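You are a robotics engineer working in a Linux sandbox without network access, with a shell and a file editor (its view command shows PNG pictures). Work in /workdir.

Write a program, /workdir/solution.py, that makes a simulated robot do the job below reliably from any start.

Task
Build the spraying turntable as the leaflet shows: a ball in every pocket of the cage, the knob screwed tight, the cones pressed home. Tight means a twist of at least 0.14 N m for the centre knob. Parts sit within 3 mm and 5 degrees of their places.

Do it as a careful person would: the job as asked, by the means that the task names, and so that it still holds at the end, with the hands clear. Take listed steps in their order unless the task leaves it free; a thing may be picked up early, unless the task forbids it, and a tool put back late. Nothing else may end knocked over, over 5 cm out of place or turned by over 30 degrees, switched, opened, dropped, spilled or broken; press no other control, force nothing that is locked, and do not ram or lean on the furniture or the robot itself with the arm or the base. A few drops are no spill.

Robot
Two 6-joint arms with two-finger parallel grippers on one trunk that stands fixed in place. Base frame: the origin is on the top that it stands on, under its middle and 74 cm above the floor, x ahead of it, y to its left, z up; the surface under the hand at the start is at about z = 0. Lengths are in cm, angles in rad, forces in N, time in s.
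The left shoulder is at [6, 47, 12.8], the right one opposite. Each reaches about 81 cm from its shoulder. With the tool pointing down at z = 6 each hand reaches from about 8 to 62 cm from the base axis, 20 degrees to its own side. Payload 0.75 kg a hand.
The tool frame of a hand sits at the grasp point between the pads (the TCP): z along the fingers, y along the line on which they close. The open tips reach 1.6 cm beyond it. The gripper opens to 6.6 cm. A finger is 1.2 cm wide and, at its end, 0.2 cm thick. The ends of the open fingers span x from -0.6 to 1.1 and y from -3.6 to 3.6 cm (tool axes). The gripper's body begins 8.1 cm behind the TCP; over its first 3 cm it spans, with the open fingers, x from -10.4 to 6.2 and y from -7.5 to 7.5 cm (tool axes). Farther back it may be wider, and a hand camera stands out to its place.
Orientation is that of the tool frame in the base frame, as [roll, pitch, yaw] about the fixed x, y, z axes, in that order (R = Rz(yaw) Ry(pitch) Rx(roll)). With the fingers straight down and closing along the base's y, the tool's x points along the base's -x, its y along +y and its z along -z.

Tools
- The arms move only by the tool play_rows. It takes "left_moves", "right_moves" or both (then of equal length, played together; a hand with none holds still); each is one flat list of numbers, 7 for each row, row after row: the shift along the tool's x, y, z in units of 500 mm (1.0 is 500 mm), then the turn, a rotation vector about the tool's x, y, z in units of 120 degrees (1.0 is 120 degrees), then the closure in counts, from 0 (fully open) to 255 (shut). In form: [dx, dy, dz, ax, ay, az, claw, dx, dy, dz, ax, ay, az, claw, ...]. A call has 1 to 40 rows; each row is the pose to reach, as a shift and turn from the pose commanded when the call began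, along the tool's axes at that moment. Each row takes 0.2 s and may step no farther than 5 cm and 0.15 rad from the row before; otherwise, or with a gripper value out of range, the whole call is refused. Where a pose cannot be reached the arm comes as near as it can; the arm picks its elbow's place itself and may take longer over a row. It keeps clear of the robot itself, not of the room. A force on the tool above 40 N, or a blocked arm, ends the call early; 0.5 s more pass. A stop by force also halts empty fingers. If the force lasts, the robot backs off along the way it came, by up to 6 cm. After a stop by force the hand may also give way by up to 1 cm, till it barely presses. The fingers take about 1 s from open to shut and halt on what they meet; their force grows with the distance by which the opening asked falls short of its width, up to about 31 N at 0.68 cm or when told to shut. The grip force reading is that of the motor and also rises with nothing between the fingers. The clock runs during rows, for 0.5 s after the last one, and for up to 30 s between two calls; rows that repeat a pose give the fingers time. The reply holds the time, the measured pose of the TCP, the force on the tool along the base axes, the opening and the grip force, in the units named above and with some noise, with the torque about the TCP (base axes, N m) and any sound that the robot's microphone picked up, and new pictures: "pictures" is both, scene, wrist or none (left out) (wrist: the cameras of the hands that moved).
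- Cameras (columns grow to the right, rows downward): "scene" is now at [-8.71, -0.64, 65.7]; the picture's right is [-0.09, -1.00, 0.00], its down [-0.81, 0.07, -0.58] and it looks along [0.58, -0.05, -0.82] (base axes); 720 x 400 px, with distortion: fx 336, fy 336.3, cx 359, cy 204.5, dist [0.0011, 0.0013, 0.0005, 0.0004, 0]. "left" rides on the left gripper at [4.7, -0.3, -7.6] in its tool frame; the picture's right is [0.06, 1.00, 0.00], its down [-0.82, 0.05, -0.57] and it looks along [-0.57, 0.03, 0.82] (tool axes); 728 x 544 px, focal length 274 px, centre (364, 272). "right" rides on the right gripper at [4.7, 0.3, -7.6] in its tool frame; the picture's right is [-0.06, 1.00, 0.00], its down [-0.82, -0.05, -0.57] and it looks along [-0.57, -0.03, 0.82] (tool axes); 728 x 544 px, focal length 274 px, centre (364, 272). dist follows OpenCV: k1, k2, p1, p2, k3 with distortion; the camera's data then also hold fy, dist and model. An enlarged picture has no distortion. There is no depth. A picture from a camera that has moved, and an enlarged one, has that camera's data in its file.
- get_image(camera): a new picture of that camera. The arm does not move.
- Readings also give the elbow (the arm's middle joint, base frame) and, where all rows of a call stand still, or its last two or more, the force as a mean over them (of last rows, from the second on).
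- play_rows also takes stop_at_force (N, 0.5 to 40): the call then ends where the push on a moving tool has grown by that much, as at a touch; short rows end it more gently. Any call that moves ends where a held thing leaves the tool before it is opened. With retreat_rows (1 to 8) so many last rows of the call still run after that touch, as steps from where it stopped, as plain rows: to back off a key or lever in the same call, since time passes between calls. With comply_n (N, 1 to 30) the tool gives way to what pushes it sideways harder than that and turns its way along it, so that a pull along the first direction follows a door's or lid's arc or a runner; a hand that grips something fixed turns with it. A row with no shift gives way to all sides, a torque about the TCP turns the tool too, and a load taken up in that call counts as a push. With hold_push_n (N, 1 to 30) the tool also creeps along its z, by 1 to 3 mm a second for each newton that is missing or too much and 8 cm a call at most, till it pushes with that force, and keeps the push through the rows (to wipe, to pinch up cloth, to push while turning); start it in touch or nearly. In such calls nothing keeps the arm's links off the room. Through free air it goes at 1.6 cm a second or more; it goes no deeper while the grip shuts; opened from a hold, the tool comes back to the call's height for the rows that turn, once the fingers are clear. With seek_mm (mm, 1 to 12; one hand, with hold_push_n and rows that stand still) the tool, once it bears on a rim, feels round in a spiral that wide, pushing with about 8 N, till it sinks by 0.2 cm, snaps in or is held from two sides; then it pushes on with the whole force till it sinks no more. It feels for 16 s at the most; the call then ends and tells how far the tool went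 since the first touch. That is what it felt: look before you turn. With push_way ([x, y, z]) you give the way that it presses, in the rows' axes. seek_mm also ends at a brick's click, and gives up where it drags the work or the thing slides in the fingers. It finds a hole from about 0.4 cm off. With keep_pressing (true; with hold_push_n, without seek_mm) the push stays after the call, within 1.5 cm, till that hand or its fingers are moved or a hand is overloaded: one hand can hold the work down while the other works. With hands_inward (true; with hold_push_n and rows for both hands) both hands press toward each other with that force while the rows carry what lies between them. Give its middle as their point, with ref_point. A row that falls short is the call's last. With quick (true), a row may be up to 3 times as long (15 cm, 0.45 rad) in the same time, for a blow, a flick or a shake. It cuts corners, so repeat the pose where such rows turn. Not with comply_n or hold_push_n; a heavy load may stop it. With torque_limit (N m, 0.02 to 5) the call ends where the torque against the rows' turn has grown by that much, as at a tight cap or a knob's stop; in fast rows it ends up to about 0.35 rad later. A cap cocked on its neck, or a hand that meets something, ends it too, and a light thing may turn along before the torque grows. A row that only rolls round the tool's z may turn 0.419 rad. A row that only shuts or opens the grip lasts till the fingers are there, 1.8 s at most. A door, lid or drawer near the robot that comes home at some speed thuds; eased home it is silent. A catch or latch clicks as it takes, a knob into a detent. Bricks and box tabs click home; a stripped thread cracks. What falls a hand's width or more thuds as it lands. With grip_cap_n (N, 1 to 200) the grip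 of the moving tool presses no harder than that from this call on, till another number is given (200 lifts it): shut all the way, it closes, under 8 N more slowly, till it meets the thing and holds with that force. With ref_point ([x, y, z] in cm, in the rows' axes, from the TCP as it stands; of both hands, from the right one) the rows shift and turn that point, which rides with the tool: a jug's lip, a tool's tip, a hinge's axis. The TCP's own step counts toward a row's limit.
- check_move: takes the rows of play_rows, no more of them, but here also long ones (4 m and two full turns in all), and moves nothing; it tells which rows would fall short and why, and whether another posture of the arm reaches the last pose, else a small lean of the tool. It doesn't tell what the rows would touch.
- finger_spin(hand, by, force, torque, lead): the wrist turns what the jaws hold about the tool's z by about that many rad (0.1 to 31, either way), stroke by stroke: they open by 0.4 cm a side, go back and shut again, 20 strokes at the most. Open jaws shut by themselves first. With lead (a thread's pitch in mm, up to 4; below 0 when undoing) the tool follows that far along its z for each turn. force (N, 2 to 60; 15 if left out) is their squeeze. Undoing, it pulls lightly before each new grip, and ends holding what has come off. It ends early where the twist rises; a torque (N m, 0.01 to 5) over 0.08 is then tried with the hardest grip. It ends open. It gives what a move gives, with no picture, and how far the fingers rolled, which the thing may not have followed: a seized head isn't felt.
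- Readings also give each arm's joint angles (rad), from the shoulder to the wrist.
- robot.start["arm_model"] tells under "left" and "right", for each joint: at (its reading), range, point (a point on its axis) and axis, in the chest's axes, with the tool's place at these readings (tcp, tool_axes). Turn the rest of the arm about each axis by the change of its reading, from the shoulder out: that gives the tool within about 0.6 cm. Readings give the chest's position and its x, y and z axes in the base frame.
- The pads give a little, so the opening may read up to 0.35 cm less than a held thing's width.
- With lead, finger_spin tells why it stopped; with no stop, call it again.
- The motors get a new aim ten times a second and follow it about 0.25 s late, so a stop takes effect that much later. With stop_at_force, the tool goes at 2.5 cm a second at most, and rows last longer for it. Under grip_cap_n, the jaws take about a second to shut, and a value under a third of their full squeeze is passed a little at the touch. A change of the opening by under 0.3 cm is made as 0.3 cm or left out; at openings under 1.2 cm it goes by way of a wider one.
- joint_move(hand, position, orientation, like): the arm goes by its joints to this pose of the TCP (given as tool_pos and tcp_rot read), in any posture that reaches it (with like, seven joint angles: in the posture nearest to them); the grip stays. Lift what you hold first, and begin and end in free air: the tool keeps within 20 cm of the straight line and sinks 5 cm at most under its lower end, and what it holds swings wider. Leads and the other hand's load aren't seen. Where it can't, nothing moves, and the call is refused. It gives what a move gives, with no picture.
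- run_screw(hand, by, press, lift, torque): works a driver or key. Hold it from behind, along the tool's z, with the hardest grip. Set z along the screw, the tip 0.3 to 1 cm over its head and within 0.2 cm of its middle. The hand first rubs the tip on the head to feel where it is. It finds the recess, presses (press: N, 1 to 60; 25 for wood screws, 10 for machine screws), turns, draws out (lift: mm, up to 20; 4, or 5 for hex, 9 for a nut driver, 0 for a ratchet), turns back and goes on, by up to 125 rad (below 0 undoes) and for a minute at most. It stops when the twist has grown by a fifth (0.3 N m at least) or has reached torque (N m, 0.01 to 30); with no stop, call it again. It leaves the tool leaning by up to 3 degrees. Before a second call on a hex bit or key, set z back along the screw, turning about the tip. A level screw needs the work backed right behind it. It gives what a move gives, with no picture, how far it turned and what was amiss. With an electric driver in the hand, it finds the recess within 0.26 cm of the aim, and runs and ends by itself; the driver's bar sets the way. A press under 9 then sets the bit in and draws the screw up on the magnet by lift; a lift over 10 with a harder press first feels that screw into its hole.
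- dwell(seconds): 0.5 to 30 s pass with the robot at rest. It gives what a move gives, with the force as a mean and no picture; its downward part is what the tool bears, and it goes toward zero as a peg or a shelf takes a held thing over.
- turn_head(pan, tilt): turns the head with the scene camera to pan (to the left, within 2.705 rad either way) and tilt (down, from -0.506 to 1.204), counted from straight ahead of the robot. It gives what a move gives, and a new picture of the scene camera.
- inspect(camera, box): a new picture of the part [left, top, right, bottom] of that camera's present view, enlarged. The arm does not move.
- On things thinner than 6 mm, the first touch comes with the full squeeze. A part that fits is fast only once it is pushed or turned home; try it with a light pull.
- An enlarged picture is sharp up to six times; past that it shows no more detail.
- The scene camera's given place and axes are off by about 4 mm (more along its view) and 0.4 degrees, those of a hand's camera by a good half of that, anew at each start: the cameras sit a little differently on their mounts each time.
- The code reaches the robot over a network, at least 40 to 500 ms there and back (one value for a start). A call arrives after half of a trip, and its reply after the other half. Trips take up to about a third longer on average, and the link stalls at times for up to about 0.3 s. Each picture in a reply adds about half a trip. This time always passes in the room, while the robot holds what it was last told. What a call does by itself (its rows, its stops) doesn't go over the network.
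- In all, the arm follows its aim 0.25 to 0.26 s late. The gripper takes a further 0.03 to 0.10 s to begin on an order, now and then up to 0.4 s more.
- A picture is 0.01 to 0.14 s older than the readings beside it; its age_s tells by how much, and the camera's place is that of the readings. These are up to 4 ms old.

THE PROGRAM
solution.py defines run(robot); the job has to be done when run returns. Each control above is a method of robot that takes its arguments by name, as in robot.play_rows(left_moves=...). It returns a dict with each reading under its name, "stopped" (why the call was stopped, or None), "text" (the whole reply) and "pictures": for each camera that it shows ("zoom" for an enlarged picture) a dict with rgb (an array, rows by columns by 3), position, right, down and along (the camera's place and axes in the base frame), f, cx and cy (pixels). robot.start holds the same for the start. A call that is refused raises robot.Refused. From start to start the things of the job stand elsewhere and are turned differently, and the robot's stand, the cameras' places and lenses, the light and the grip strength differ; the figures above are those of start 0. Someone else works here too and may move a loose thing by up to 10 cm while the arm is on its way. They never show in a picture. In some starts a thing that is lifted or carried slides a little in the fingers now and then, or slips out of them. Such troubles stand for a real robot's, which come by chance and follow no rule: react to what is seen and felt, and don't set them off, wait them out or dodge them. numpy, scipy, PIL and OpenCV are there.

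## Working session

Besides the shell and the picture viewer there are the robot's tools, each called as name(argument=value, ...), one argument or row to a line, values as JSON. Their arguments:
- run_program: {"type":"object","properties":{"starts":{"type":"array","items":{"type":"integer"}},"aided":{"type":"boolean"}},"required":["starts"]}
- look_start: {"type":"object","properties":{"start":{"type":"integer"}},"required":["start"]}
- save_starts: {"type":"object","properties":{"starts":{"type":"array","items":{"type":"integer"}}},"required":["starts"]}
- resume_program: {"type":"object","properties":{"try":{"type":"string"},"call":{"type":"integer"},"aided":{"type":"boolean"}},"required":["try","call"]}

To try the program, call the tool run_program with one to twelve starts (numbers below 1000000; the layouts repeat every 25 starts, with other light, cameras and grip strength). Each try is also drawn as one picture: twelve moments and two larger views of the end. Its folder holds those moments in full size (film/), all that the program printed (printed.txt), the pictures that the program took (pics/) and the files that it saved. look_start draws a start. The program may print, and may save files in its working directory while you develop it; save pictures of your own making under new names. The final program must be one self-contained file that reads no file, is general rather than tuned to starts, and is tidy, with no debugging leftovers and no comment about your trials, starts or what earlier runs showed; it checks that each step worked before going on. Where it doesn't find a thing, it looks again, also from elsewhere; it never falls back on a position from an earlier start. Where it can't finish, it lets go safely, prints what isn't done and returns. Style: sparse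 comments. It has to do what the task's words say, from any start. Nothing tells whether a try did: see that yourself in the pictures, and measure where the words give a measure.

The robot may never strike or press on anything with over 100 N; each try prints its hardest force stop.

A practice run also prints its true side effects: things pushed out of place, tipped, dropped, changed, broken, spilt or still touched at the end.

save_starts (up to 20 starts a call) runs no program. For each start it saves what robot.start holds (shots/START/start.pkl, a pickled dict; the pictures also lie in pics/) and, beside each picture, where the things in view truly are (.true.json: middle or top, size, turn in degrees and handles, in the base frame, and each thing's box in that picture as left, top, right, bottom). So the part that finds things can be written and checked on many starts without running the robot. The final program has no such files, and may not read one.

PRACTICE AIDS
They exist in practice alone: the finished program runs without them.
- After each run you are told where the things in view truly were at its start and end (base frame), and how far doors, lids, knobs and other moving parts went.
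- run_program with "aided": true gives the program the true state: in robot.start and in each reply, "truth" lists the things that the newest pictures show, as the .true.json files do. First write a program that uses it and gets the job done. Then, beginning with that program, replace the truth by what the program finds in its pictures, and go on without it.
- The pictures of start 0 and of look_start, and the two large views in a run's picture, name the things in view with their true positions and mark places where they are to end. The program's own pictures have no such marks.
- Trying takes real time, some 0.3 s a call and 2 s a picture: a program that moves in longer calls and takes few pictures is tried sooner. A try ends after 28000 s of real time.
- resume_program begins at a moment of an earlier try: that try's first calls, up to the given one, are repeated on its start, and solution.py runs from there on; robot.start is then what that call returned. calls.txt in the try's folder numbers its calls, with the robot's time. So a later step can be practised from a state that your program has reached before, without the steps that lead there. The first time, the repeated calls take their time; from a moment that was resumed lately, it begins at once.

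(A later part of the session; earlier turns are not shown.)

```bash
cd /workdir && cat src/f_job.py
```

```text
from e_bench import *  #dev


# ---------------------------------------------------------------- handling parts

PARKS = {'left': frame([36, 50, 32], DOWN), 'right': frame([36, -45, 34], DOWN)}
SIGHTINGS, FIT_PLAN, ROUNDS = 7, 14.0, 14
STUD, STROKE, TWIST = 7.55, 2.55, 0.24


def standoff(tool):
    return shifted(tool, 2.5 * Z - 3 * tool[..., :3, 2])


class Handling:
    """Calibrating the arms, choosing grips, and taking parts up and setting them down."""

    def __init__(self, robot):
        self.robot, self.bench = robot, Bench(robot)
        self.arms, self.misses = [Arm(robot, name) for name in PARKS], []

    def travel(self, arm, goal, but=None):
        for other in self.arms:
            if other is not arm:
                self.park(other)
        opening = FULL_WIDTH * (1 - arm.claw / 255) if arm.load is None else arm.load.width
        arm.travel(arm.route(goal, self.bench.blocks(but), opening))

    def park(self, arm):
        if not arm.parked:
            arm.travel(arm.route(PARKS[arm.name], self.bench.blocks(), arm.width))
            arm.parked = True

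    def withdraw(self, arm):
        """Free a hand from whatever it was at, keeping hold of a part that it carries."""
        arm.trim = np.zeros(6)
        if arm.load and not arm.holding():
            arm.load = None
        if arm.load is None and arm.claw > 250:
            arm.go(arm.pose())
            arm.grip(arm.width + 1.2)
        lowest = apply(arm.pose() @ arm.held, arm.load.bulk[:, :3])[:, 2].min() if arm.load else arm.pose()[2, 3]
        for rise in np.clip(10.5 - lowest, 0, 8) * np.array([1, 0.5]):
            if rise and not np.isnan(arm.posture(shifted(arm.pose(), rise * Z))).any():
                return arm.go(shifted(arm.pose(), rise * Z), 1.0)

    def survey(self):
        for arm in self.arms:
            if self.bench.stack is None:
                arm.jump(PARKS[arm.name])
                arm.parked = True
            elif not arm.parked:
                self.withdraw(arm)
                self.park(arm)
        self.bench.survey()

    def search(self, kind):
        """Look over the table with the hands' cameras, beginning behind the turntable."""
        bench = self.bench
        behind = bench.stack[:3, 3] + 13 * unit((bench.stack[:3, 3] - bench.wide['position']) * [1, 1, 0])
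        for x, y in [behind[:2]] + [(x, y) for y in (-25, 22, -55, 42, 0) for x in (52, 33, 16)]:
            tools = (frame([x, y, 0], SPINS) @ frame(R=turn([[0, 0.3, 0], [0, 0.7, 0]]) @ DOWN)[:, None]).reshape(-1, 4, 4)
            tools = tools @ frame([-4, 0, -20])
            costs = [arm.cost(arm.posture(tools), FULL_WIDTH, bench.blocks()) + abs(tools[:, 0, 1]) for arm in self.arms]
            which, k = np.unravel_index(np.argmin(costs), np.shape(costs))
            arm = self.arms[which]
            if costs[which][k] > 5:
                continue
            arm.set_opening(FULL_WIDTH)
            self.travel(arm, tools[k])
            top = TopView(arm.look()[0])
            top.rule_out(bench.room + bench.own + bench.stack_blocks())
            centres, radii, _ = arm.spheres(arm.q[None], FULL_WIDTH)
            top.rule_out_spheres(centres[0, :14], radii[:14] + 0.5)
            top.free &= norm(top.points - [x, y, 0]) < 22
            found = bench.find_small(top, kind) if kind not in SEAT else [bench.find_disc(top, kind, 0)]
            bench.loose[kind] += [T for T in found if T is not None and self.doubt(T) < 12]
            say('search', kind.name, arm.name, x, y, [T[:3, 3] for T in bench.loose[kind]])  #dev
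            show('search', top.view, [(kind.shape, Body(T)) for T in bench.loose[kind]])  #dev
            if self.candidates(kind):
                return
        raise Setback(f'no loose {kind.name} is to be found')

    def calibrate(self, arm):
        """Look at the discs from the postures that tell most about the errors of the arm's readings."""
        if len(arm.sightings) >= SIGHTINGS:
            return
        bench = self.bench
        discs = [(bench.top.shape, Body(bench.stack))] + [(k.shape, Body(T)) for k in SEAT for T in bench.loose.get(k, [])]
        discs.sort(key=lambda d: norm(d[1].T[:3, 3] - arm.chain.shoulder))
        leans = turn([[0, 0, 0], [0, 0.6, 0], [0, -0.6, 0], [0.55, 0, 0], [-0.55, 0, 0]]) @ DOWN
        tools = np.concatenate([frame(body.T[:3, 3] + 2 * Z, SPINS[::2, None, :3, :3] @ leans).reshape(-1, 4, 4)
                                for _, body in discs[:2]]) @ frame([-0.5, 0, -12.5])
        q = arm.posture(tools)
        cost = arm.cost(q, FULL_WIDTH, bench.blocks())
        for nudge in (*ring(4, 2.5), -3 * Z):
            cost += arm.cost(arm.posture(shifted(tools, nudge)), FULL_WIDTH, bench.blocks()) / 3
        tools, q, cost = tools[cost < 4], q[cost < 4], cost[cost < 4]
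        for _ in range(12):
            J = arm.camera_model(q)[1] / np.repeat([0.06, 0.003], 3)[:, None]
            news = np.linalg.slogdet(np.eye(6) + J @ arm.error_cov @ np.swapaxes(J, 1, 2))[1]
            k = (news - cost - 0.7 * abs(q - arm.q).max(1)).argmax()
            cost[k] = np.inf
            self.travel(arm, tools[k])
            if not arm.sightings:
                gains = TopView(arm.look()[0]).gains
                arm.gains = arm.gains * gains / gains.mean()
            view, hand = arm.look((1.5, 1.5, 1.5, 0.1, 0.1, 0.1))
            near = [(view, shape, body) for shape, body in discs if norm(body.T[:3, 3] - hand.T[:3, 3]) < 25]
            near.sort(key=lambda s: norm(s[2].T[:3, 3] - apply(hand.T, 12 * Z)))
            J = arm.camera_model(arm.q[None])[1][0]
            doubt = np.sqrt(np.diag(J @ arm.error_cov @ J.T)[3:5].max())
            tries, steps = [], (0, -0.07, 0.07) if doubt > 0.02 else (0,)
            for guess in [hand.prior @ frame(R=turn([a, b, 0])) for a in steps for b in steps]:
                hand.T = guess
                fit(near[:1], (20, 14, 9, 5))
                tries.append((fit(near, (5, 3, 2))[0], hand.T, hand.cov))
            share, hand.T, hand.cov = max(tries, key=lambda t: t[0])
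            say('calibrate', arm.name, share, doubt, twist(inv(hand.prior) @ hand.T) * np.repeat([10, 57], 3), arm.gains)  #dev
            show('cal', view, [s[1:] for s in near])  #dev
            if share > 0.35:
                arm.learn(hand)
            if len(arm.sightings) >= SIGHTINGS:
                return
        raise Setback(f'the {arm.name} hand does not see the discs where the head does')

    # Choosing.

    def doubt(self, part):
        """A cost for places where a part was sought or gripped in vain."""
        return 6.0 * sum(norm(part[:3, 3] - place) < 1.5 for place in self.misses)

    def candidates(self, kind):
        return [T for T in self.bench.loose[kind] if self.doubt(T) < 20]

    def placings(self, arm, kind, held, goals, blocks):
        """Tool poses that put a held part at one of the goals, in any turn; their costs and their goals."""
        helds = frame(held[:3, 3], inv(kind.grips)) if kind is BALLS else held[None]
        tools = goals[:, None, None] @ SPINS[:, None] @ inv(helds)
        which = np.broadcast_to(np.arange(len(goals))[:, None, None], tools.shape[:3]).ravel()
        awkward = np.broadcast_to(kind.awkward * 2 if kind is BALLS else 0, tools.shape[:3]).ravel()
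        tools = tools.reshape(-1, 4, 4)
        cost = awkward + arm.cost(arm.posture(tools), kind.width + 1, blocks)
        return tools, cost + 0.5 * arm.cost(arm.posture(shifted(tools, 5 * Z)), kind.width + 1, blocks), which

    def onward(self, arm, kind, goals):
        """For each lean of the grip, the cost of putting the part at a goal."""
        blocks = self.bench.blocks()
        if kind is BALLS:
            return kind.awkward + self.placings(arm, kind, inv(kind.grips[0]), goals, blocks)[1].min()
        return np.array([awkward + self.placings(arm, kind, inv(grip), goals, blocks)[1].min() if awkward < 50 else np.inf
                         for grip, awkward in zip(kind.grips, kind.awkward)])

    def takings(self, arm, kind, part):
        """Grips on a part by turn and lean, and their costs."""
        grips, blocks = SPINS[:, None] @ kind.grips, self.bench.blocks(part)
        tools = part @ grips.reshape(-1, 4, 4)
        q = arm.posture(tools)
        cost = arm.cost(q, kind.opening, blocks) + 0.25 * np.nan_to_num(abs(q[:, 3:] - arm.q[3:]).max(1))
        ok = cost < 60
        cost[ok] += 0.5 * arm.cost(arm.posture(standoff(tools[ok])), kind.opening, blocks)
        return grips, cost.reshape(grips.shape[:2])

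    def direct_plan(self, kind, parts, onward):
        plans = []
        for arm, then in onward.items():
            for part in parts if then.min() < 100 else ():
                grips, cost = self.takings(arm, kind, part)
                k = np.unravel_index((cost + then).argmin(), cost.shape)
                plans.append(((cost + then)[k] + 0.5 * arm.parked + self.doubt(part), arm, part, grips[k], None))
        return min(plans, key=lambda p: p[0], default=(np.inf,))

    def free_places(self, kind, part=None):
        """Poses on bare table, well clear of everything, the ones that both arms reach first."""
        grid = np.stack(np.meshgrid(np.arange(16, 52, 2.0), np.arange(-40, 41, 2.0), 0), -1).reshape(-1, 3)
        room = np.min([b.distance(grid) for b in self.bench.blocks(part)], 0) - norm(kind.bulk[:, :2]).max()
        reach = np.max([norm(grid - arm.chain.shoulder) for arm in self.arms], 0)
        score, places = np.minimum(room, 8) - 0.35 * np.maximum(reach - 54, 0) - 50 * (room < 3), []
        for _ in range(3):
            places.append(grid[score.argmax()])
            score[norm(grid - places[-1]) < 10] = -np.inf
        if kind is not CONES:
            return frame(np.array(places) + BALL.radius * Z * (kind is BALLS))
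        return np.array([frame(p + 1.3 * Z) @ spin @ frame([-2.2, 0, 0], about(Y, np.pi / 2)) for p in places for spin in SPINS[::2]])

    def relay_plan(self, kind, parts, onward):
        """A plan that first lays a part where, and how, it can be taken for its goal."""
        plans = []
        for part in parts:
            places = self.free_places(kind, part)
            later = np.array([self.direct_plan(kind, [T], onward)[0] for T in places])
            best = later.argsort()[:4]
            for arm in self.arms:
                grips, cost = self.takings(arm, kind, part)
                cost = cost + kind.awkward % 50 * (kind is not CONES)
                for k in zip(*np.unravel_index(cost.argsort(None)[:8], cost.shape)):
                    _, down, which = self.placings(arm, kind, inv(grips[k]), shifted(places[best], 0.1 * Z), self.bench.blocks(part))
                    total = down + later[best][which]
                    plans.append((cost[k] + total.min() + self.doubt(part), arm, part, grips[k], places[best][which[total.argmin()]]))
            if min(p[0] for p in plans) < FIT_PLAN:
                break
        return min(plans, key=lambda p: p[0])

    def plan(self, kind, goals):
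        parts = self.candidates(kind)[:len(goals)]
        onward = {arm: self.onward(arm, kind, goals) for arm in self.arms}
        plan = self.direct_plan(kind, parts, onward)
        if plan[0] > FIT_PLAN:
            relay = self.relay_plan(kind, parts, onward)
            say('relay', plan[0], relay[0])  #dev
            plan = relay if relay[0] + 4 < plan[0] else plan
        if plan[0] > 45:
            raise Setback(f'no hand can get at the {kind.name}')
        say('plan', kind.name, plan[0], plan[1].name, plan[2][:3, 3], 'lean', np.arccos(-plan[3][2, 2]), plan[4] is not None and plan[4][:3, 3])  #dev
        return plan[1:]

    # Taking and setting down.

    def fetch(self, kind, goals):
        """Take up a part so that it can be put at one of the goals; gives the arm that holds it."""
        for arm in self.arms:
            if arm.load is kind and self.placings(arm, kind, arm.held, goals, self.bench.blocks())[1].min() < FIT_PLAN:
                return arm
            if arm.load:
                self.set_down(arm, self.free_places(arm.load))
        for _ in range(6):
            if not self.candidates(kind):
                self.search(kind)
            arm, part, grip, relay = self.plan(kind, goals)
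            if self.take(arm, kind, part, grip):
                if relay is None:
                    return arm
                self.set_down(arm, relay[None])
        raise Setback(f'the {kind.name} could not be brought over')

    def take(self, arm, kind, part, grip):
        """False where the part lies otherwise than planned for."""
        bench = self.bench
        arm.set_opening(kind.opening)
        self.travel(arm, standoff(part @ grip))
        self.misses.append(part[:3, 3])
        view, _ = arm.look()
        seen = bench.recognise(view, kind, part)
        show('take', view, [(kind.shape, Body(part if seen is None else seen))])  #dev
        if seen is None:
            raise Setback(f'the {kind.name} is not where it was')
        bench.remove(kind, part)
        if seen[:3, 2] @ part[:3, 2] < 0.96 or norm(seen[:3, 3] - part[:3, 3]) > 1.6:
            bench.loose[kind].insert(0, seen)
            self.misses.pop()
            return False
        tool = seen @ grip
        arm.go(shifted(tool, 1.2 * Z))
        arm.trim += 0.7 * (arm.posture(shifted(tool, 1.2 * Z)) - arm.q)
        arm.go(tool, 0.8)
        arm.settle(tool, 0.17, 0.17, 3)
        held = inv(arm.pose()) @ seen
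        arm.grip(0)
        say('grip', arm.width, held[:3, 3])  #dev
        middle = apply(held, kind.middle) * [1, 0, 1]
        arm.load, arm.held = kind, frame(middle, swing(held[:3, 2], unit(held[:3, 2] * [1, 0, 1])) @ held[:3, :3]) @ frame(-kind.middle)
        self.check_hold(arm)
        arm.go(shifted(arm.pose(), 3.5 * Z), 1.2)
        self.check_hold(arm)
        self.misses.pop()
        return True

    def check_hold(self, arm):
        if not arm.holding():
            name, arm.load = arm.load.name, None
            raise Setback(f'the {name} is not in the fingers')

    def carry(self, arm, goals, hover):
        """Bring the held part over one of the goals; gives its number and the tool's pose there."""
        kind, blocks = arm.load, self.bench.blocks()
        tools, cost, which = self.placings(arm, kind, arm.held, goals, blocks)
        k = np.argmin(cost + 0.4 * np.nan_to_num(abs(arm.posture(tools) - arm.q).max(1)))
        say('carry', cost[k], which[k], tools[k][:3, 2])  #dev
        if cost[k] > 45:
            raise Setback(f'the {kind.name} cannot be brought to its place in this grip')
        self.travel(arm, shifted(tools[k], hover * Z))
        self.check_hold(arm)
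        return which[k], tools[k]

    def let_go(self, arm, rise):
        width, arm.load = arm.load.width, None
        arm.grip(width + 1.1)
        arm.go(shifted(arm.pose(), rise * Z), 1.5)

    def set_down(self, arm, places):
        kind = arm.load
        k, tool = self.carry(arm, places, 1.5)
        arm.go(shifted(tool, 0.05 * Z), 0.6)
        arm.settle(tool, 0.5, 0.1, 2)
        self.let_go(arm, 4.5)
        self.bench.loose.setdefault(kind, []).insert(0, places[k])

    def slide_down(self, arm, tool):
        for height in np.r_[np.arange(-arm.miss(tool)[2] - 1.1, 0.3, -1.1), -0.1, -0.4]:
            arm.go(shifted(tool, height * Z), 0.7)
            left = -arm.miss(tool)[2]
            say('   slide', height, arm.miss(tool) * 10)  #dev
            if left < 0.15:
                return
            arm.correct(shifted(tool, left * Z), 0.4)
        if left > 0.5:
            raise Setback(f'the {arm.load.name} does not slide down the post')

    def aim(self, arm, seat):
        """The tool pose that puts the held part on a seat of the top disc, by both cameras."""
        bench, kind = self.bench, arm.load
        self.check_hold(arm)
        wide = bench.watch()
        near, hand = arm.look((0.15, 0.15, 0.15, 0.005, 0.005, 0.005))
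        stack = Body(bench.stack, (0.5, 0.5, 0.05, 0.003, 0.003, 0.2 * (bench.top is not BASES)))
        grip = Body(frame(apply(arm.held, kind.middle)), (0.25, 0.08, 0.25) + (0.015, 0.07, 0.015), hand)
        part = Body(frame(-arm.held[:3, :3] @ kind.middle, arm.held), (0, 0, 0, 0, 0, 0.05 * (kind in SEAT)), grip)
        sights = [bench.stack_sights(view, stack, (kind.shape, part)) for view in (near, wide)]
        held = [(view, kind.shape, part) for view in ((near,) if kind is BALLS else (near, wide))]
        sights = [s[0] for s in sights] + held + sights[0][1:] + sights[1][1:]
        shares = fit(sights, (9, 6, 4, 3, 2, 2))
        say('aim', np.array(shares), 'hand', twist(inv(hand.prior) @ hand.T) * np.repeat([10, 57], 3), 'stack', twist(inv(stack.prior) @ stack.T) * np.repeat([10, 57], 3), 'grip', twist(inv(grip.prior) @ grip.T) * np.repeat([10, 57], 3))  #dev
        for view in (near, wide): show('aim', view, [(bench.top.shape, stack), (kind.shape, part)])  #dev
        if max(shares[:2]) < 0.25:
            raise Setback('the turntable is not where it was')
        bench.restack(stack.T)
        arm.held = grip.T @ part.T
        goal, now = hand.prior @ inv(hand.T) @ stack.T @ frame(seat), hand.prior @ arm.held
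        upright = np.eye(3) if kind is BALLS else swing(now[:3, 2], goal[:3, 2])
        return frame(goal[:3, 3], upright @ now[:3, :3]) @ inv(arm.held)


# ---------------------------------------------------------------- the leaflet's steps

class Job(Handling):

    def __init__(self, robot):
        super().__init__(robot)
        self.fast = set()

    def seats(self, points):
        return self.bench.stack @ frame(np.reshape(points, (-1, 3)))

    def free_seats(self, kind, points):
        return [k for k in range(len(points)) if (kind, k) not in self.bench.fitted]

    def fit_disc(self, kind):
        bench = self.bench
        seat, hover = (SEAT[kind] - SEAT[bench.top]) * Z, (8.5 - SEAT[kind]) * Z
        arm = self.fetch(kind, self.seats(seat))
        _, tool = self.carry(arm, self.seats(seat), hover[2] + 1.5)
        for _ in range(4):
            arm.settle(shifted(tool, hover), 0.15, 0.3, 3)
            tool = self.aim(arm, seat)
            arm.settle(shifted(tool, hover), 0.15, 0.3, 3)
            if arm.enter(shifted(tool, (6.7 - SEAT[kind]) * Z), 0.6):
                break
        else:
            raise Setback(f'the {kind.name} does not go over the post')
        self.slide_down(arm, tool)
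        bench.cover(kind, arm.pose() @ arm.held)
        self.let_go(arm, 8.3 - SEAT[kind])

    def fit_balls(self):
        while free := self.free_seats(BALLS, POCKETS):
            mark(self, 'ball')  #dev
            seats = POCKETS[free] + 0.45 * Z
            arm = self.fetch(BALLS, self.seats(seats))
            k, _ = self.carry(arm, self.seats(seats), 1.6)
            tool = self.aim(arm, seats[k])
            arm.go(shifted(tool, 0.7 * Z), 0.8)
            arm.settle(shifted(tool, 0.7 * Z), 0.15, 0.3, 3)
            arm.go(tool, 0.5)
            say('ball down', arm.miss(tool) * 10)  #dev
            self.check_hold(arm)
            self.let_go(arm, 5)
            self.bench.fitted[BALLS, free[k]] = frame(POCKETS[free[k]])

    def come_over(self, key, leans):
        """Bring an open hand down round a part that stands on the turntable."""
        bench, kind, options = self.bench, key[0], []
        part = bench.stack @ frame(bench.fitted[key][:3, 3])
        for arm in self.arms:
            grips, cost = self.takings(arm, kind, part)
            cost = cost + leans * abs(kind.leans) + 0.5 * arm.parked
            options.append((cost.min(), arm, grips[np.unravel_index(cost.argmin(), cost.shape)]))
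        cost, arm, grip = min(options, key=lambda o: o[0])
        say('come over', cost, arm.name, 'lean', np.arccos(-grip[2, 2]))  #dev
        if cost > 45:
            raise Setback(f'no hand can get at the {kind.name} on the turntable')
        arm.set_opening(kind.opening)
        self.travel(arm, standoff(part @ grip))
        bench.watch()
        tool = frame(apply(bench.stack, bench.fitted[key][:3, 3]), part) @ grip
        arm.go(shifted(tool, 1.5 * Z))
        arm.correct(shifted(tool, 1.5 * Z))
        arm.go(tool, 0.8)
        arm.settle(tool, 0.12, 0.2, 4)
        return arm

    def fit_knob(self):
        self.tighten(self.come_over((KNOBS, 0), 200) if (KNOBS, 0) in self.bench.fitted else self.start_knob())
        self.fast.add((KNOBS, 0))

    def start_knob(self):
        """Set the knob on the stud and turn it till a light pull no longer lifts it."""
        seat = (STUD - SEAT[PLATTERS]) * Z
        arm = self.fetch(KNOBS, self.seats(seat))
        self.carry(arm, self.seats(seat), 1.8)
        for _ in range(4):
            arm.roll(-STROKE)
            tool = self.aim(arm, seat)
            arm.settle(shifted(tool, 0.8 * Z), 0.2, 0.3, 2)
            arm.enter(tool, 0.2)
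            arm.load = None
            arm.roll(STROKE, 0.3)
            low = arm.pose()
            arm.trim = np.zeros(6)
            arm.press(low, -5)
            if arm.miss(low)[2] > -0.35:
                arm.press(low, 0)
                arm.grip(KNOBS.opening)
                self.bench.fitted[KNOBS, 0] = frame(seat)
                return arm
            arm.load = KNOBS
            arm.go(shifted(low, 1.8 * Z))
        raise Setback('the knob does not take the thread')

    def tighten(self, arm):
        """Strokes of the wrist till the twist rises, then small turns till it is well past what is asked."""
        running = []
        for _ in range(14):
            arm.roll(-STROKE)
            self.bench.watch()
            upright = swing(arm.pose()[:3, 2], -Z) @ arm.pose()[:3, :3]
            arm.settle(frame([*self.bench.stack[:2, 3], 9.05], upright), 0.12, 0.2, 5)
            arm.grip(0)
            if abs(arm.width - KNOBS.width) > 0.4:
                raise Setback('the knob is not between the fingers')
            while arm.command[5] < STROKE - 0.01:
                if arm.roll(STROKE, 0.25, torque_limit=0.1):
                    running.append(arm.torque())
                    say('running', running[-1], arm.pose()[:3, 3])  #dev
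                    break
                arm.go(arm.pose())
                twists = [-1]
                for _ in range(12):
                    arm.roll(arm.command[5] + 0.04)
                    twists.append(arm.torque())
                    say('twist', arm.q[5], twists[-1])  #dev
                    if np.mean(twists[-2:]) > TWIST + np.clip(np.median(running or 0), 0, 0.1):
                        arm.roll(arm.command[5] - 0.03)
                        arm.grip(KNOBS.opening)
                        arm.go(shifted(arm.pose(), 5 * Z))
                        return
            arm.grip(KNOBS.opening)
        raise Setback('the knob does not get tight')

    def fit_cones(self):
        for _ in range(len(SOCKETS) * 2):
            mark(self, 'cone')  #dev
            standing = [key for key in self.bench.fitted if key not in self.fast]
            if standing:
                self.press_home(standing[0])
            elif free := self.free_seats(CONES, SOCKETS):
                self.set_cone(free)

    def set_cone(self, free):
        """Put a cone's peg into a socket, far enough to stand."""
        arm = self.fetch(CONES, self.seats(SOCKETS[free]))
        k = free[self.carry(arm, self.seats(SOCKETS[free]), 1.0)[0]]
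        for nudge in [0 * Z] * 3 + list(ring(5, 0.11)):
            tool = shifted(self.aim(arm, SOCKETS[k]), nudge)
            if arm.enter(tool, 0.25):
                break
            arm.go(shifted(tool, 0.6 * Z), 0.6)
        else:
            raise Setback('the cone does not go into its socket')
        self.check_hold(arm)
        for force in (4, 7, 10):
            if arm.miss(tool)[2] < 0.5:
                arm.press(tool, force)
        self.bench.fitted[CONES, k] = frame(SOCKETS[k] - min(arm.miss(tool)[2], PEG) * Z)
        arm.press(tool, 0)
        self.let_go(arm, 5)

    def press_home(self, key):
        """Take a standing cone from above, and press harder till it snaps home."""
        arm = self.come_over(key, 10)
        arm.grip(0)
        if abs(arm.width - CONES.width) > 0.4:
            raise Setback('the cone is not between the fingers')
        line, snapped = arm.pose(), False
        for force in np.arange(6, 31, 3):
            arm.press(line, force)
            snapped = 'snap' in arm.heard
            if snapped or norm(arm.force) > 34:
                break
        arm.press(line, 0)
        arm.grip(CONES.opening)
        arm.go(shifted(arm.pose(), 5 * Z))
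        self.bench.fitted[key] = frame(LOWEST[key])
        self.fast.add(key)

    def steps_left(self):
        top = self.bench.top
        steps = [('the cage on the base', top is BASES, lambda: self.fit_disc(CAGES)),
                 ('a ball in every pocket', top is not PLATTERS and self.free_seats(BALLS, POCKETS), self.fit_balls),
                 ('the platter on the balls', top is not PLATTERS, lambda: self.fit_disc(PLATTERS)),
                 ('the knob screwed tight', (KNOBS, 0) not in self.fast, self.fit_knob),
                 ('the cones pressed home', len(self.fast) < len(LOWEST), self.fit_cones)]
        return [(name, step) for name, left, step in steps if left]

    def work(self):
        """Look at how things stand and do the next open step, till none is left."""
        for _ in range(ROUNDS):
            try:
                mark(self, 'round')  #dev
                self.survey()
                self.fast = {key for key in self.fast if self.bench.proud(key) < 0.2}
                if not self.steps_left():
                    return True
                for arm in self.arms:
                    self.calibrate(arm)
                mark(self, self.steps_left()[0][0])  #dev
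                self.steps_left()[0][1]()
            except Exception as trouble:
                say('SETBACK', trouble, '' if isinstance(trouble, Setback) else _tb.format_exc())  #dev
                print('Setback:', trouble)
        return False

    def give_up(self):
        for arm in self.arms:
            try:
                self.withdraw(arm)
                if arm.load:
                    self.set_down(arm, self.free_places(arm.load))
                self.park(arm)
            except Exception as trouble:
                print('Setback:', trouble)
        print('Not done:', ', '.join(name for name, _ in self.steps_left()) or 'the last check')


def run(robot):
    job = Job(robot)
    if job.work():
        print('The turntable is built.')
    else:
        job.give_up()
```

```bash
cd /workdir && cat src/b_vision.py src/c_finding.py
```

```text
from a_geometry import *  #dev


# ---------------------------------------------------------------- fitting shapes to pictures

class Body:
    """A pose to be estimated, with a prior spread (cm, rad) along its own axes."""

    def __init__(self, T, spread=(0,) * 6, parent=None):
        self.T, self.prior, self.parent = T.copy(), T.copy(), parent
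        self.spread, self.cov = np.array(spread, float), None

    def world(self):
        return self.T if self.parent is None else self.parent.world() @ self.T

    def chain(self):
        return [self] + (self.parent.chain() if self.parent else [])


def camera_pose(picture):
    axes = np.array([picture[k] for k in ('right', 'down', 'along')]).T
    return frame(picture['position'], Rotation.from_matrix(axes).as_matrix())


class View:
    """A picture, and its camera as a body that rides on a carrier."""

    def __init__(self, picture, carrier=None, carrier_read=np.eye(4), gains=1.0):
        rgb = np.ascontiguousarray(picture['rgb'])
        self.f, self.c = picture['f'], np.array([picture['cx'], picture['cy']], float)
        if 'dist' in picture:
            K = np.array([[self.f, 0, self.c[0]], [0, picture.get('fy', self.f), self.c[1]], [0, 0, 1]])
            square = K.copy()
            square[1, 1] = self.f
            rgb = cv2.undistort(rgb, K, np.array(picture['dist'], float), None, square)
        self.c -= 0.5
        self.rgb = cv2.GaussianBlur((rgb * gains).astype(np.float32), (0, 0), 0.7)
        self.body = Body(inv(carrier_read) @ camera_pose(picture), parent=carrier)

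    def project(self, points):
        q = apply(inv(self.body.world()), points)
        return q[..., :2] / np.maximum(q[..., 2:], 1e-3) * self.f + self.c

    def eye(self):
        return self.body.world()[:3, 3]

    def at_height(self, point, z):
        """The point at height z on the same line of sight."""
        eye = self.eye()
        return eye + (point - eye) * (z - eye[2]) / (point[..., 2:] - eye[2])

    def inside(self, uv, margin=0):
        return ((uv >= margin) & (uv <= np.array(self.rgb.shape[1::-1]) - 1 - margin)).all(-1)

    def sample(self, uv):
        flat = uv.reshape(-1, uv.shape[-2], 2).astype(np.float32)
        out = cv2.remap(self.rgb, flat, None, cv2.INTER_LINEAR, borderMode=cv2.BORDER_REPLICATE)
        return out.reshape(uv.shape[:-1] + (3,))

    def colours(self, point, *radii):
        """r, g and b on circles about a point, as the camera sees it."""
        circles = np.concatenate([ring(24, r) for r in radii]) @ swing(Z, unit(self.eye() - point)).T
        return self.sample(self.project(point + circles)).T + 1

    def paste(self, tiles, corner, size, f):
        """Become a sharper picture, pieced together from enlargements."""
        def warp(view, image):
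            k = f / view.f
            return cv2.warpAffine(image, np.c_[k * np.eye(2), -corner * f - k * view.c], tuple((size * f).astype(int)))

        coarse = warp(self, self.rgb)
        total, weight = coarse * 1e-3, 1e-3
        for tile in tiles:
            inner = np.pad(np.ones(tile.rgb.shape[:2], np.uint8), 1)
            image, w = warp(tile, tile.rgb), warp(tile, cv2.distanceTransform(inner, cv2.DIST_L1, 3)[1:-1, 1:-1]) ** 2
            shared = w[::8, ::8] > 4
            gain = np.median(coarse[::8, ::8][shared] / (image[::8, ::8][shared] + 1), 0)
            total, weight = total + image * gain * w[..., None], weight + w[..., None]
        self.rgb, self.f, self.c = total / weight, f, -corner * f


class Shape:
    """A part as upright cone frustums (x, y, z0, r0, z1, r1) and the edges that show on it.

    rims are circles (x, y, z, r, cue); outline is the cue of the first `outlined` solids' silhouette.
    A cue weighs r, g and b so that their sum falls across the edge, going outward; ANY takes every edge.
    """

    def __init__(self, solids, rims=(), outline=None, outlined=None, symmetry=1):
        self.solids, self.rims, self.outline, self.symmetry = np.array(solids, float), rims, outline, symmetry
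        self.outlined = self.solids[:outlined]

    def hides(self, eye, points, start=0.0):
        x, y, z0, r0, z1, r1 = self.solids.T[:, :, None]
        d = eye - points
        dz = np.where(abs(d[:, 2]) < 1e-9, 1e-9, d[:, 2])
        a, b = (z0 - points[:, 2]) / dz, (z1 - points[:, 2]) / dz
        lo, hi = np.maximum(np.minimum(a, b), start), np.minimum(np.maximum(a, b), 1)
        slope = (r1 - r0) / (z1 - z0)
        px, py, r, dr = points[:, 0] - x, points[:, 1] - y, r0 + slope * (points[:, 2] - z0), slope * dz
        qa, qb = d[:, 0] ** 2 + d[:, 1] ** 2 - dr ** 2, px * d[:, 0] + py * d[:, 1] - r * dr
        mid = np.clip(-qb / np.where(abs(qa) < 1e-9, 1e-9, qa), lo, np.maximum(lo, hi))
        least = np.min([(qa * t + 2 * qb) * t for t in (lo, mid, hi)], 0) + px ** 2 + py ** 2 - r ** 2
        return ((hi > lo) & (least < 0)).any(0)

    def edges(self, eye, spacing):
        """Visible edge points, their tangents, outward directions and cues."""
        def circle(x, y, z, r):
            out = ring(int(np.clip(2 * np.pi * r / spacing, 12, 160)), 1)
            return [x, y, z] + r * out, np.cross(Z, out), out

        found = []
        for x, y, z, r, cue in self.rims:
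            P, T, N = circle(x, y, z, r)
            keep = ~self.hides(eye, P + 0.02 * Z)
            found.append((P[keep], T[keep], N[keep], np.tile(cue, (keep.sum(), 1))))
        if self.outline is not None:
            parts = [circle(*c) for c in {(s[0], s[1], *s[k:k + 2]) for s in self.outlined for k in (2, 4)}]
            for x, y, z0, r0, z1, r1 in self.outlined:
                e = eye - [x, y, z0]
                cos = (r0 + (r1 - r0) / (z1 - z0) * e[2]) / (np.hypot(*e[:2]) + 1e-9)
                for side in (-1, 1) if abs(cos) < 1 else ():
                    out = about(Z, np.arctan2(e[1], e[0]) + side * np.arccos(cos))[0:3, 0]
                    A, B = [x, y, z0] + r0 * out, [x, y, z1] + r1 * out
                    n = max(1, int(norm(B - A) / spacing))
                    t = (np.arange(n)[:, None] + 0.5) / n
                    parts.append((A + t * (B - A), np.tile(unit(B - A), (n, 1)), np.tile(out, (n, 1))))
            P, T, N = (np.concatenate(a) for a in zip(*parts))
            across = unit(np.cross(T, eye - P))
            across *= np.sign((across * N).sum(1))[:, None]
            keep = ~self.hides(eye, P + 0.01 * across, -9.0)
            found.append((P[keep], T[keep], across[keep], np.tile(self.outline, (keep.sum(), 1))))
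        return [np.concatenate(a) for a in zip(*found)]


class Sphere:
    def __init__(self, radius):
        self.radius = radius

    def hides(self, eye, points):
        return norm(np.cross(points, unit(eye - points))) < self.radius

    def edges(self, eye, spacing):
        sight, sin = unit(eye), min(self.radius / norm(eye), 0.99)
        out = ring(int(np.clip(2 * np.pi * self.radius / spacing, 32, 160)), 1) @ swing(Z, sight).T
        points = self.radius * (sin * sight + np.sqrt(1 - sin ** 2) * out)
        return points, np.cross(sight, out), out, np.tile(ANY, (len(out), 1))


def outline(view, shape, body, blockers=()):
    """The shape's visible edge points, with their pixels, tangents, normals and cues."""
    W, eye = body.world(), view.eye()
    P, T, N, cue = shape.edges(apply(inv(W), eye), 4 * norm(eye - W[:3, 3]) / view.f)
    world = apply(W, P)
    uv = view.project(world)
    tangent = unit(view.project(apply(W, P + 0.01 * T)) - uv)
    normal = tangent[:, ::-1] * [1, -1]
    normal *= np.sign(((view.project(apply(W, P + 0.01 * N)) - uv) * normal).sum(1))[:, None]
    keep = view.inside(uv, 4)
    for other, at in blockers:
        back = inv(at.world())
        keep &= ~other.hides(apply(back, eye), apply(back, world))
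    return [a[keep] for a in (P, uv, tangent, normal, cue)]


def contrast(view, uv, tangent, normal, cue, gap):
    """How well edges show at these pixels, from 0 to 1."""
    across, along = (view.sample(uv - gap * d) - view.sample(uv + gap * d) for d in (normal, tangent))
    fall = np.maximum((across * cue).sum(-1), 0) if cue.any() else norm(across) / 2
    return (fall / (fall + norm(along) + 4)).mean(-1)


def slide(view, shape, T, span):
    """Try the outline at every place within span across the line of sight; gives the best score and pose."""
    _, uv, *edge = (a[::1 + len(a) // 90] for a in outline(view, shape, Body(T)))
    if len(uv) < 12:
        return 0.0, T
    C = view.body.world()
    scale = view.f / apply(inv(C), T[:3, 3])[2]
    steps = np.linspace(-span, span, 2 * min(int(span * scale), 24) + 1) * scale
    shifts = np.stack(np.meshgrid(steps, steps), -1).reshape(-1, 2)
    score = contrast(view, uv + shifts[:, None], *edge, max(1.2, steps[1] - steps[0]))
    return score.max(), shifted(T, C[:3, :2] @ shifts[score.argmax()] / scale)


def spin(view, shape, T):
    """The turn of a disc about its axis in which its seats show best, empty or taken."""
    if shape not in SEATINGS:
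        return T
    seats, looks = SEATINGS[shape]
    angles = around(48 * len(seats)) - np.pi / len(seats)
    gap = max(0.2 * view.f / norm(T[:3, 3] - view.eye()), 1.5)

    def score(place):
        edges = [outline(view, look, Body(place @ frame(lift * Z)))[1:] for look, lift in looks]
        return max(contrast(view, *edge, gap) if len(edge[0]) else 0 for edge in edges)

    scores = np.reshape([score(place) for place in T @ frame(R=about(Z, angles)) @ frame(seats[0])], (-1, 48))
    return T @ frame(R=about(Z, angles[np.argmax(scores.sum(0) - 0.1 * abs(angles[:48]))]))


def trace(view, shape, body, reach, blockers=()):
    """The picture's edges near the shape's: model points, their pixels and normals, and how many were sought."""
    P, uv, tangent, normal, cue = outline(view, shape, body, blockers)
    if not len(P):
        return P, uv, normal, 0
    s = np.arange(-reach - 1.5, reach + 1.6, 0.5)
    line = uv[:, None] + s[:, None] * normal[:, None]
    colour = sum(view.sample(line + k * tangent[:, None]) for k in (-1.2, 0, 1.2)) / 3
    change = colour[:, :-4] - colour[:, 4:]
    fall = (change * cue[:, None]).sum(2) if cue.any() else norm(change) / 2
    a, b, c, s = fall[:, :-2], fall[:, 1:-1], fall[:, 2:], s[3:-3]
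    score = np.where((b >= a) & (b > c) & (b > 4), np.sqrt(abs(b)), 0) * np.exp(-0.5 * (s / reach) ** 2)
    rows, best = np.arange(len(P)), score.argmax(1)
    a, b, c = a[rows, best], b[rows, best], c[rows, best]
    offset = s[best] + 0.25 * (a - c) / np.minimum(a - 2 * b + c, -1e-6)
    ok = score[rows, best] > 0
    return P[ok], (uv + offset[:, None] * normal)[ok], normal[ok], len(P)


def fit(sights, reaches=(10, 6, 3, 2, 2)):
    """Move all free bodies till the shapes lie on the edges in the pictures.

    A sight is (view, shape, body[, blockers]). Gives, for each, the share of its edge points that agree.
    """
    bodies = []
    for view, _, body, *_ in sights:
        bodies += [b for b in dict.fromkeys(body.chain() + view.body.chain()) if b.spread.any() and b not in bodies]
    spread = np.concatenate([b.spread for b in bodies])
    for reach in reaches:
        traces = [trace(view, shape, body, reach, *rest) for view, shape, body, *rest in sights]
        for scale in (reach / 2, reach / 3, reach / 4):
            away = np.concatenate([twist(inv(b.prior) @ b.T) for b in bodies]) / np.maximum(spread, 1e-9)
            H, g, shares = np.eye(len(spread)), -away * (spread > 0), []
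            for (view, _, body, *_), (P, uv, normal, sought) in zip(sights, traces):
                world, C = apply(body.world(), P), view.body.world()
                q = apply(inv(C), world)
                error = ((uv - view.project(world)) * normal).sum(1)
                grad = np.c_[normal, -(normal * q[:, :2]).sum(1) / q[:, 2]] * view.f / q[:, 2:] @ C[:3, :3].T
                J = np.zeros((len(P), len(bodies), 6))
                for k, b in enumerate(bodies):
                    B, sign = b.world(), (b in body.chain()) - (b in view.body.chain())
                    if sign:
                        J[:, k] = sign * np.c_[grad @ B[:3, :3], np.cross(world - B[:3, 3], grad) @ B[:3, :3]]
                J = J.reshape(len(P), len(spread)) * spread
                w = 1 / (1 + (error / scale) ** 2) ** 2 / (2 * scale) ** 2
                H += J.T @ (J * w[:, None])
                g += J.T @ (w * error)
                shares.append((abs(error) < 1).sum() / max(sought, 20))
            for b, step in zip(bodies, (np.linalg.solve(H, g) * spread).reshape(-1, 6)):
                b.T = b.T @ untwist(step)
    cov = inv(H) * np.outer(spread, spread)
    for k, b in enumerate(bodies):
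        b.cov = cov[6 * k:6 * k + 6, 6 * k:6 * k + 6]
    return shares


def best_fit(views, shape, guesses, spread, reaches, parent=None):
    """Fit the shape from each guess; gives the best share of agreeing edges and its pose."""
    bodies = [Body(T, spread, parent) for T in guesses]
    shares = [np.mean(fit([(view, shape, body) for view in views], reaches)) for body in bodies]
    return max(shares), bodies[np.argmax(shares)].T


# ---------------------------------------------------------------- the parts

ANY, LIGHT = np.zeros(3), np.ones(3) / 3
BLUE, YELLOW, GREEN = np.array([-0.7, 0, 0.7]), np.array([0.4, 0.3, -0.7]), np.array([-1.2, 2.4, -1.2])
POCKETS, SOCKETS = ring(8, 6.4, 1.25), ring(4, 6.8, 2.0)
PEG = 0.95
BASE = Shape([(0, 0, 0, 9.5, 1.4, 9.5), (0, 0, 1.4, 0.75, 6.7, 0.75), (0, 0, 6.7, 0.4, 7.6, 0.4)],
             [(0, 0, 1.4, 5.49, -LIGHT), (0, 0, 1.4, 7.31, LIGHT)], -GREEN, 1)
CAGE = Shape([(0, 0, 0, 8.3, 0.9, 8.3), (0, 0, 0.9, 1.9, 2.4, 1.9)],
             [(x, y, 0.9, 1.27, -BLUE) for x, y, _ in POCKETS] + [(0, 0, 2.4, 0.82, -LIGHT)], BLUE, 1, 8)
PLATTER = Shape([(0, 0, 0, 9.8, 0.9, 9.8), (0, 0, 0.9, 1.9, 2.7, 1.9)]
                + [(x, y, 0.9, 1.2, z, 1.2) for x, y, z in SOCKETS],
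                [(*socket, r, cue) for socket in SOCKETS for r, cue in ((0.535, -LIGHT), (1.19, LIGHT))]
                + [(0, 0, 2.7, 0.8, -LIGHT), (0, 0, 2.7, 1.91, LIGHT), (0, 0, 0.9, 9.79, LIGHT)], LIGHT, 1, 4)
BALL = Sphere(1.25)
KNOB = Shape([(0, 0, 0, 1.55, 1.55, 1.55), (0, 0, 1.55, 1.55, 1.8, 1.35)], outline=-LIGHT)
CONE = Shape([(0, 0, 0, 0.41, 0.28, 0.5), (0, 0, 0.28, 0.5, PEG, 0.5), (0, 0, PEG, 1.3, 2.5, 1.3),
              (0, 0, 2.5, 1.3, 5.18, 0.19), (0, 0, 5.18, 0.19, 5.3, 0.1)], outline=YELLOW)
POCKET = Shape([(0, 0, -1, 1.27, 0, 1.27)], [(0, 0, 0, 1.27, -BLUE)])
SOCKET = Shape([(0, 0, -1, 1.2, 0, 1.2)], [(0, 0, 0, 0.535, -LIGHT), (0, 0, 0, 1.19, LIGHT)])
SEATINGS = {CAGE: (POCKETS, [(POCKET, -0.35), (BALL, 0)]), PLATTER: (SOCKETS, [(SOCKET, 0), (CONE, 0.2 - PEG)])}
from b_vision import *  #dev


# ---------------------------------------------------------------- finding things

TABLE_COLOUR = np.array([110.0, 130.0, 112.0])
UPRIGHT = (2, 2, 0, 0, 0, 0)
BLOCK_TOP, BOARD_TOP, LEAFLET_WIDTH, LEAFLET_LEAN = 1.6, 1.2, 42.0, 0.36


def resting_spread(shape, T=np.eye(4), height=0.0, tilt=0.0):
    """How a part on the table may differ from its guessed pose; a turn of a round one does not show."""
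    return 2, 2, height, tilt, tilt, 0.4 * (shape.symmetry > 1 or T[2, 2] < 0.9)


class Block:
    """An obstacle: an upright box with rounded corners, whose front may lean back."""

    def __init__(self, centre, half, radius, top, yaw=0.0, lean=0.0):
        self.back = inv(frame([*centre[:2], 0], about(Z, yaw)))
        self.half, self.radius, self.top, self.lean = np.array(half, float), radius, top, lean

    def distance(self, points):
        p = apply(self.back, points)
        dx = np.maximum(p[..., 0], self.lean * p[..., 2] - p[..., 0]) - self.half[0]
        dy, dz = abs(p[..., 1]) - self.half[1], p[..., 2] - self.top
        side = np.hypot(np.maximum(dx, 0), np.maximum(dy, 0)) + np.minimum(np.maximum(dx, dy), 0) - self.radius
        return np.hypot(np.maximum(side, 0), np.maximum(dz, 0)) + np.minimum(np.maximum(side, dz), 0)


class TopView:
    """A picture laid onto the table, with the table's colour as its reference."""
    step, height = 0.125, 1.2

    def __init__(self, view):
        self.view = view
        self.x, self.y = np.arange(2, 80, self.step), np.arange(-86, 76, self.step)
        self.points = np.stack(np.meshgrid(self.x, self.y, self.height, indexing='ij'), -1)[:, :, 0]
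        uv = view.project(self.points)
        rgb, self.free = view.sample(uv), view.inside(uv, 2)
        middle = self.free & (abs(self.points[..., :2] - [38, -5]) < [28, 48]).all(-1)
        lit = rgb[middle if middle.any() else self.free][::7]
        lit = lit[lit[:, 1] > 0.45 * np.percentile(lit[:, 1], 75)]
        self.gains = TABLE_COLOUR / np.median(lit, 0)
        self.r, self.g, self.b = np.moveaxis(rgb * self.gains, -1, 0).astype(np.float32) + 1
        self.yellow = (self.b < 0.38 * self.r) & (self.g > 0.66 * self.r) & (self.r > 60)
        self.dark = self.blur((self.g < 70) & (self.g < 1.1 * self.r + 2), 0.3) > 0.5

    def blur(self, image, size):
        return cv2.GaussianBlur(image.astype(np.float32), (0, 0), size / self.step)

    def disc(self, radius):
        n = 2 * int(radius / self.step) + 1
        return cv2.getStructuringElement(cv2.MORPH_ELLIPSE, (n, n))

    def morph(self, mask, kind, radius):
        return cv2.morphologyEx(mask.astype(np.uint8), kind, self.disc(radius)) > 0

    def blobs(self, mask, least, most):
        _, labels, stats, _ = cv2.connectedComponentsWithStats(mask.astype(np.uint8))
        areas = stats[:, cv2.CC_STAT_AREA] * self.step ** 2
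        return [self.points[labels == k] for k in range(1, len(areas)) if least < areas[k] < most]

    def peaks(self, score, least, apart, most):
        score, found = np.where(self.free, score, -np.inf), []
        for _ in range(most):
            i, j = np.unravel_index(score.argmax(), score.shape)
            if score[i, j] < least:
                break
            found.append(self.points[i, j])
            score[np.ix_(abs(self.x - self.x[i]) < apart, abs(self.y - self.y[j]) < apart)] = -np.inf
        return found

    def rule_out(self, blocks):
        """Leave out what lies in or behind these obstacles."""
        coarse = self.points[::4, ::4]
        for z in np.r_[0:14:1.2, 15:27:3]:
            for block in blocks:
                if z <= block.top:
                    hit = block.distance(self.view.at_height(coarse, z)) < 0
                    self.free &= ~hit.repeat(4, 0).repeat(4, 1)[:len(self.x), :len(self.y)]

    def rule_out_spheres(self, centres, radii):
        eye, coarse = self.view.eye(), self.points[::4, ::4]
        for centre, radius in zip(centres, radii):
            hit = Sphere(radius).hides(eye - centre, coarse - centre) & ((coarse - eye) @ (centre - eye) > 0)
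            self.free &= ~hit.repeat(4, 0).repeat(4, 1)[:len(self.x), :len(self.y)]

    def walls(self):
        green = (self.g - self.r) / self.g
        across = np.percentile(green[(self.x > 20) & (self.x < 65)], 70, 0) > 0.07
        along = np.percentile(green[:, (self.y > -55) & (self.y < 45)], 75, 1) > 0.07
        right, back = self.y[across.argmax()], self.x[::-1][along[::-1].argmax()]
        return [Block((40, right - 50), (99, 49), 0, 99), Block((back + 51, 0), (50, 199), 0, 99)]

    def leaflets(self):
        """Standing sheets, by the long, straight, white edge at their foot."""
        n, slopes, found = int(LEAFLET_WIDTH / self.step), np.arange(-0.2, 0.2, 0.008), []
        white = (self.b[6:] > 150) & (self.b[6:] > 0.85 * self.r[6:]) & (abs(self.x[6:, None] - 54) < 14)
        rise = (np.clip(self.b[6:] - self.b[:-6] - 20, 0, 60) * white - 20) * self.view.inside(self.view.project(self.points[6:]))
        rise, ys = np.pad(rise.astype(np.float32), ((0, 0), (0, n // 2))), self.y[0] + self.step * np.arange(0, len(self.y) + n // 2, 2)
        lines = (cv2.warpAffine(rise, np.array([[1, 0, 0], [k, 1, k * self.y[0] / self.step]]), rise.shape[::-1]) for k in slopes)
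        score = np.array([cv2.blur(line, (n, 3), borderType=cv2.BORDER_CONSTANT)[::2, ::2] for line in lines])
        for _ in range(2):
            k, i, j = np.unravel_index(score.argmax(), score.shape)
            if score[k, i, j] > 5:
                foot = self.view.at_height(np.array([self.x[2 * i + 3] - slopes[k] * ys[j], ys[j], self.height]), 0)
                found.append(Block(foot + about(Z, slopes[k]) @ [9.2, 0, 0], (9.7, LEAFLET_WIDTH / 2), 0.3, 26.5, slopes[k], LEAFLET_LEAN))
            score[:, :, abs(ys - ys[j]) < LEAFLET_WIDTH + 2] = 0
        return found

    def clutter(self):
        """Wooden boards and dark boxes."""
        wood = (self.r > 1.03 * self.g) & (self.b < 0.75 * self.r) & ~self.morph(self.yellow, cv2.MORPH_DILATE, 0.4)
        wood = self.morph(self.morph(wood & self.free, cv2.MORPH_OPEN, 0.3), cv2.MORPH_CLOSE, 1)
        dark, found = self.morph(self.dark & self.free, cv2.MORPH_OPEN, 2.2), []
        for mask, top in ((wood, BLOCK_TOP), (dark, 7)):
            for blob in self.blobs(mask, 18, 400):
                centre, size, angle = cv2.minAreaRect(blob[:, :2].astype(np.float32))
                height = BOARD_TOP if mask is wood and min(size) > 8 else top
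                found.append(Block(centre, np.array(size) / 2, 0, height, np.radians(angle)))
        return found

    def discs(self, shape):
        """Likely middles of the base, the cage or the platter."""
        grey = (self.r + self.g + self.b) / 3
        look = {BASE: (self.g < 1.09 * self.r) & (self.b > 0.9 * self.r) & (grey > 50) & (grey < 150),
                CAGE: self.b > 1.35 * self.r, PLATTER: self.b > 160}[shape].astype(np.float32)
        inner, outer = self.disc(shape.solids[0, 3] - 0.3), self.disc(shape.solids[0, 3] + 2.5)
        within, near = (cv2.filter2D(look, -1, k.astype(np.float32)) for k in (inner, outer))
        return self.peaks(within / inner.sum() - (near - within) / (outer.sum() - inner.sum()), 0.2, 6, 3)

    def spots(self, image, size):
        """How much each place looks like a round, bright spot."""
        (xx, xy), (_, yy) = (np.gradient(d, self.step) for d in np.gradient(self.blur(image, size), self.step))
        return -(xx + yy) / 2 - np.hypot((xx - yy) / 2, xy)

    def colours(self, point, *radii):
        return self.view.colours(point, *radii) * self.gains[:, None]

    def balls(self):
        """Highlights with a round, grey body about them, on the table or on wood."""
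        found = []
        for point in self.peaks(self.spots(self.b, 0.55), 15, 1.5, 40):
            score, T = slide(self.view, BALL, frame(point), 1.0)
            point = self.view.at_height(T[:3, 3], BALL.radius)
            r, g, b = self.colours(point, 0.35, 0.7)
            steel = abs((r - b).mean()) < 0.22 * g.mean() and g.mean() > 100 and np.ptp(g) > 0.35 * g.mean()
            r, g, b = self.colours(point, 1.7, 2.1)
            ground = ((g > 1.07 * np.maximum(r, b)) | (b < 0.8 * r)).mean()
            if score > 0.38 and steel and score + 0.3 * ground > 0.58:
                found.append((score + 0.3 * ground, frame(point)))
        return distinct(found, 1.8)

    def knobs(self):
        found = []
        for point in self.peaks(self.spots(-np.log(self.g), 1.1), 0.04, 3, 16):
            _, T = slide(self.view, KNOB, frame(self.view.at_height(point, 0.9) - 0.9 * Z), 1.0)
            share, T = best_fit([self.view], KNOB, [frame(self.view.at_height(T[:3, 3], 0))], UPRIGHT, (3, 2, 2))
            r, g, b = self.colours(T[:3, 3] + 0.9 * Z, 0.5, 1.0)
            if share > 0.6 and np.median(g) < 85 and np.median(g / r) < 1.12:
                found.append((share, T))
        return distinct(found, 2)

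    def cones(self, boards):
        mask, found = self.morph(self.yellow & self.free, cv2.MORPH_OPEN, 0.2), []
        for blob in self.blobs(mask, 3, 70):
            for _ in range(4):
                if len(blob) * self.step ** 2 < 3:
                    break
                share, T = self.cone_at(blob, boards)
                if share < 0.4:
                    break
                found.append((share, T))
                back = inv(T)
                blob = blob[~CONE.hides(apply(back, self.view.eye()), apply(back, blob) * 0.85 + 0.35 * Z, -9.0)]
        return distinct(found, 2)

    def cone_at(self, blob, boards):
        """The resting pose whose outline covers most of the blob, fitted to the edges."""
        blob, eye = blob[::4], self.view.eye()
        seeds = [blob.mean(0)] + (list(blob[::len(blob) // 6]) if len(blob) * 4 * self.step ** 2 > 16 else [])
        ranked = []
        for seed in seeds:
            on_wood = any(b.distance(self.view.at_height(seed, 3.2) * [1, 1, 0]) < 0 for b in boards)
            for rest in cone_rests(on_wood):
                middle = apply(rest, [0, 0, 2.45])
                T = shifted(rest, self.view.at_height(seed, middle[2]) - middle)
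                back = inv(T)
                ranked.append((CONE.hides(apply(back, eye), apply(back, blob), -9.0).sum(), T))
        ranked.sort(key=lambda r: -r[0])
        fits = []
        for _, T in ranked[:10] + [r for r in ranked if r[1][2, 2] > 0.9][:1]:
            carrier = Body(frame(T[:3, 3]), resting_spread(CONE, T))
            body = Body(frame(R=T), parent=carrier)
            share, T = fit([(self.view, CONE, body)], self.reaches(T[:3, 3]))[0], body.world()
            middle = apply(T, [0, 0, 1.75])
            on_wood = any(b.distance(middle * [1, 1, 0]) < 0 for b in boards)
            fits.append((share + 0.06 * (T[2, 2] > 0.9) - 0.2 * (on_wood != (middle[2] > 2)), T))
        return max(fits, key=lambda f: f[0])

    def reaches(self, point):
        reach = max(0.6 * self.view.f / norm(point - self.view.eye()), 4)
        return reach, 0.6 * reach, 2.5, 2


def cone_rests(on_wood):
    """How a cone can rest: on its side, on its flank, and in or on a board."""
    lying = [frame([0, 0, 1.3], about(Y, np.pi / 2)), frame([0, 0, 2.155], about(Y, 1.9635))]
    if on_wood:
        lying.append(shifted(lying[0], BOARD_TOP * Z))
    rests = [frame(R=about(Z, yaw)) @ T for T in lying for yaw in around(16)]
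    return rests + [frame([0, 0, BLOCK_TOP - PEG])] * int(on_wood)


def distinct(found, apart):
    """The poses, best first, without those that repeat a better one."""
    kept = []
    for share, T in sorted(found, key=lambda f: -f[0]):
        if all(norm(T[:3, 3] - other[:3, 3]) > apart for other in kept):
            kept.append(T)
            SHARES.append((share, T))  #dev
    return kept
SHARES = []  #dev
```

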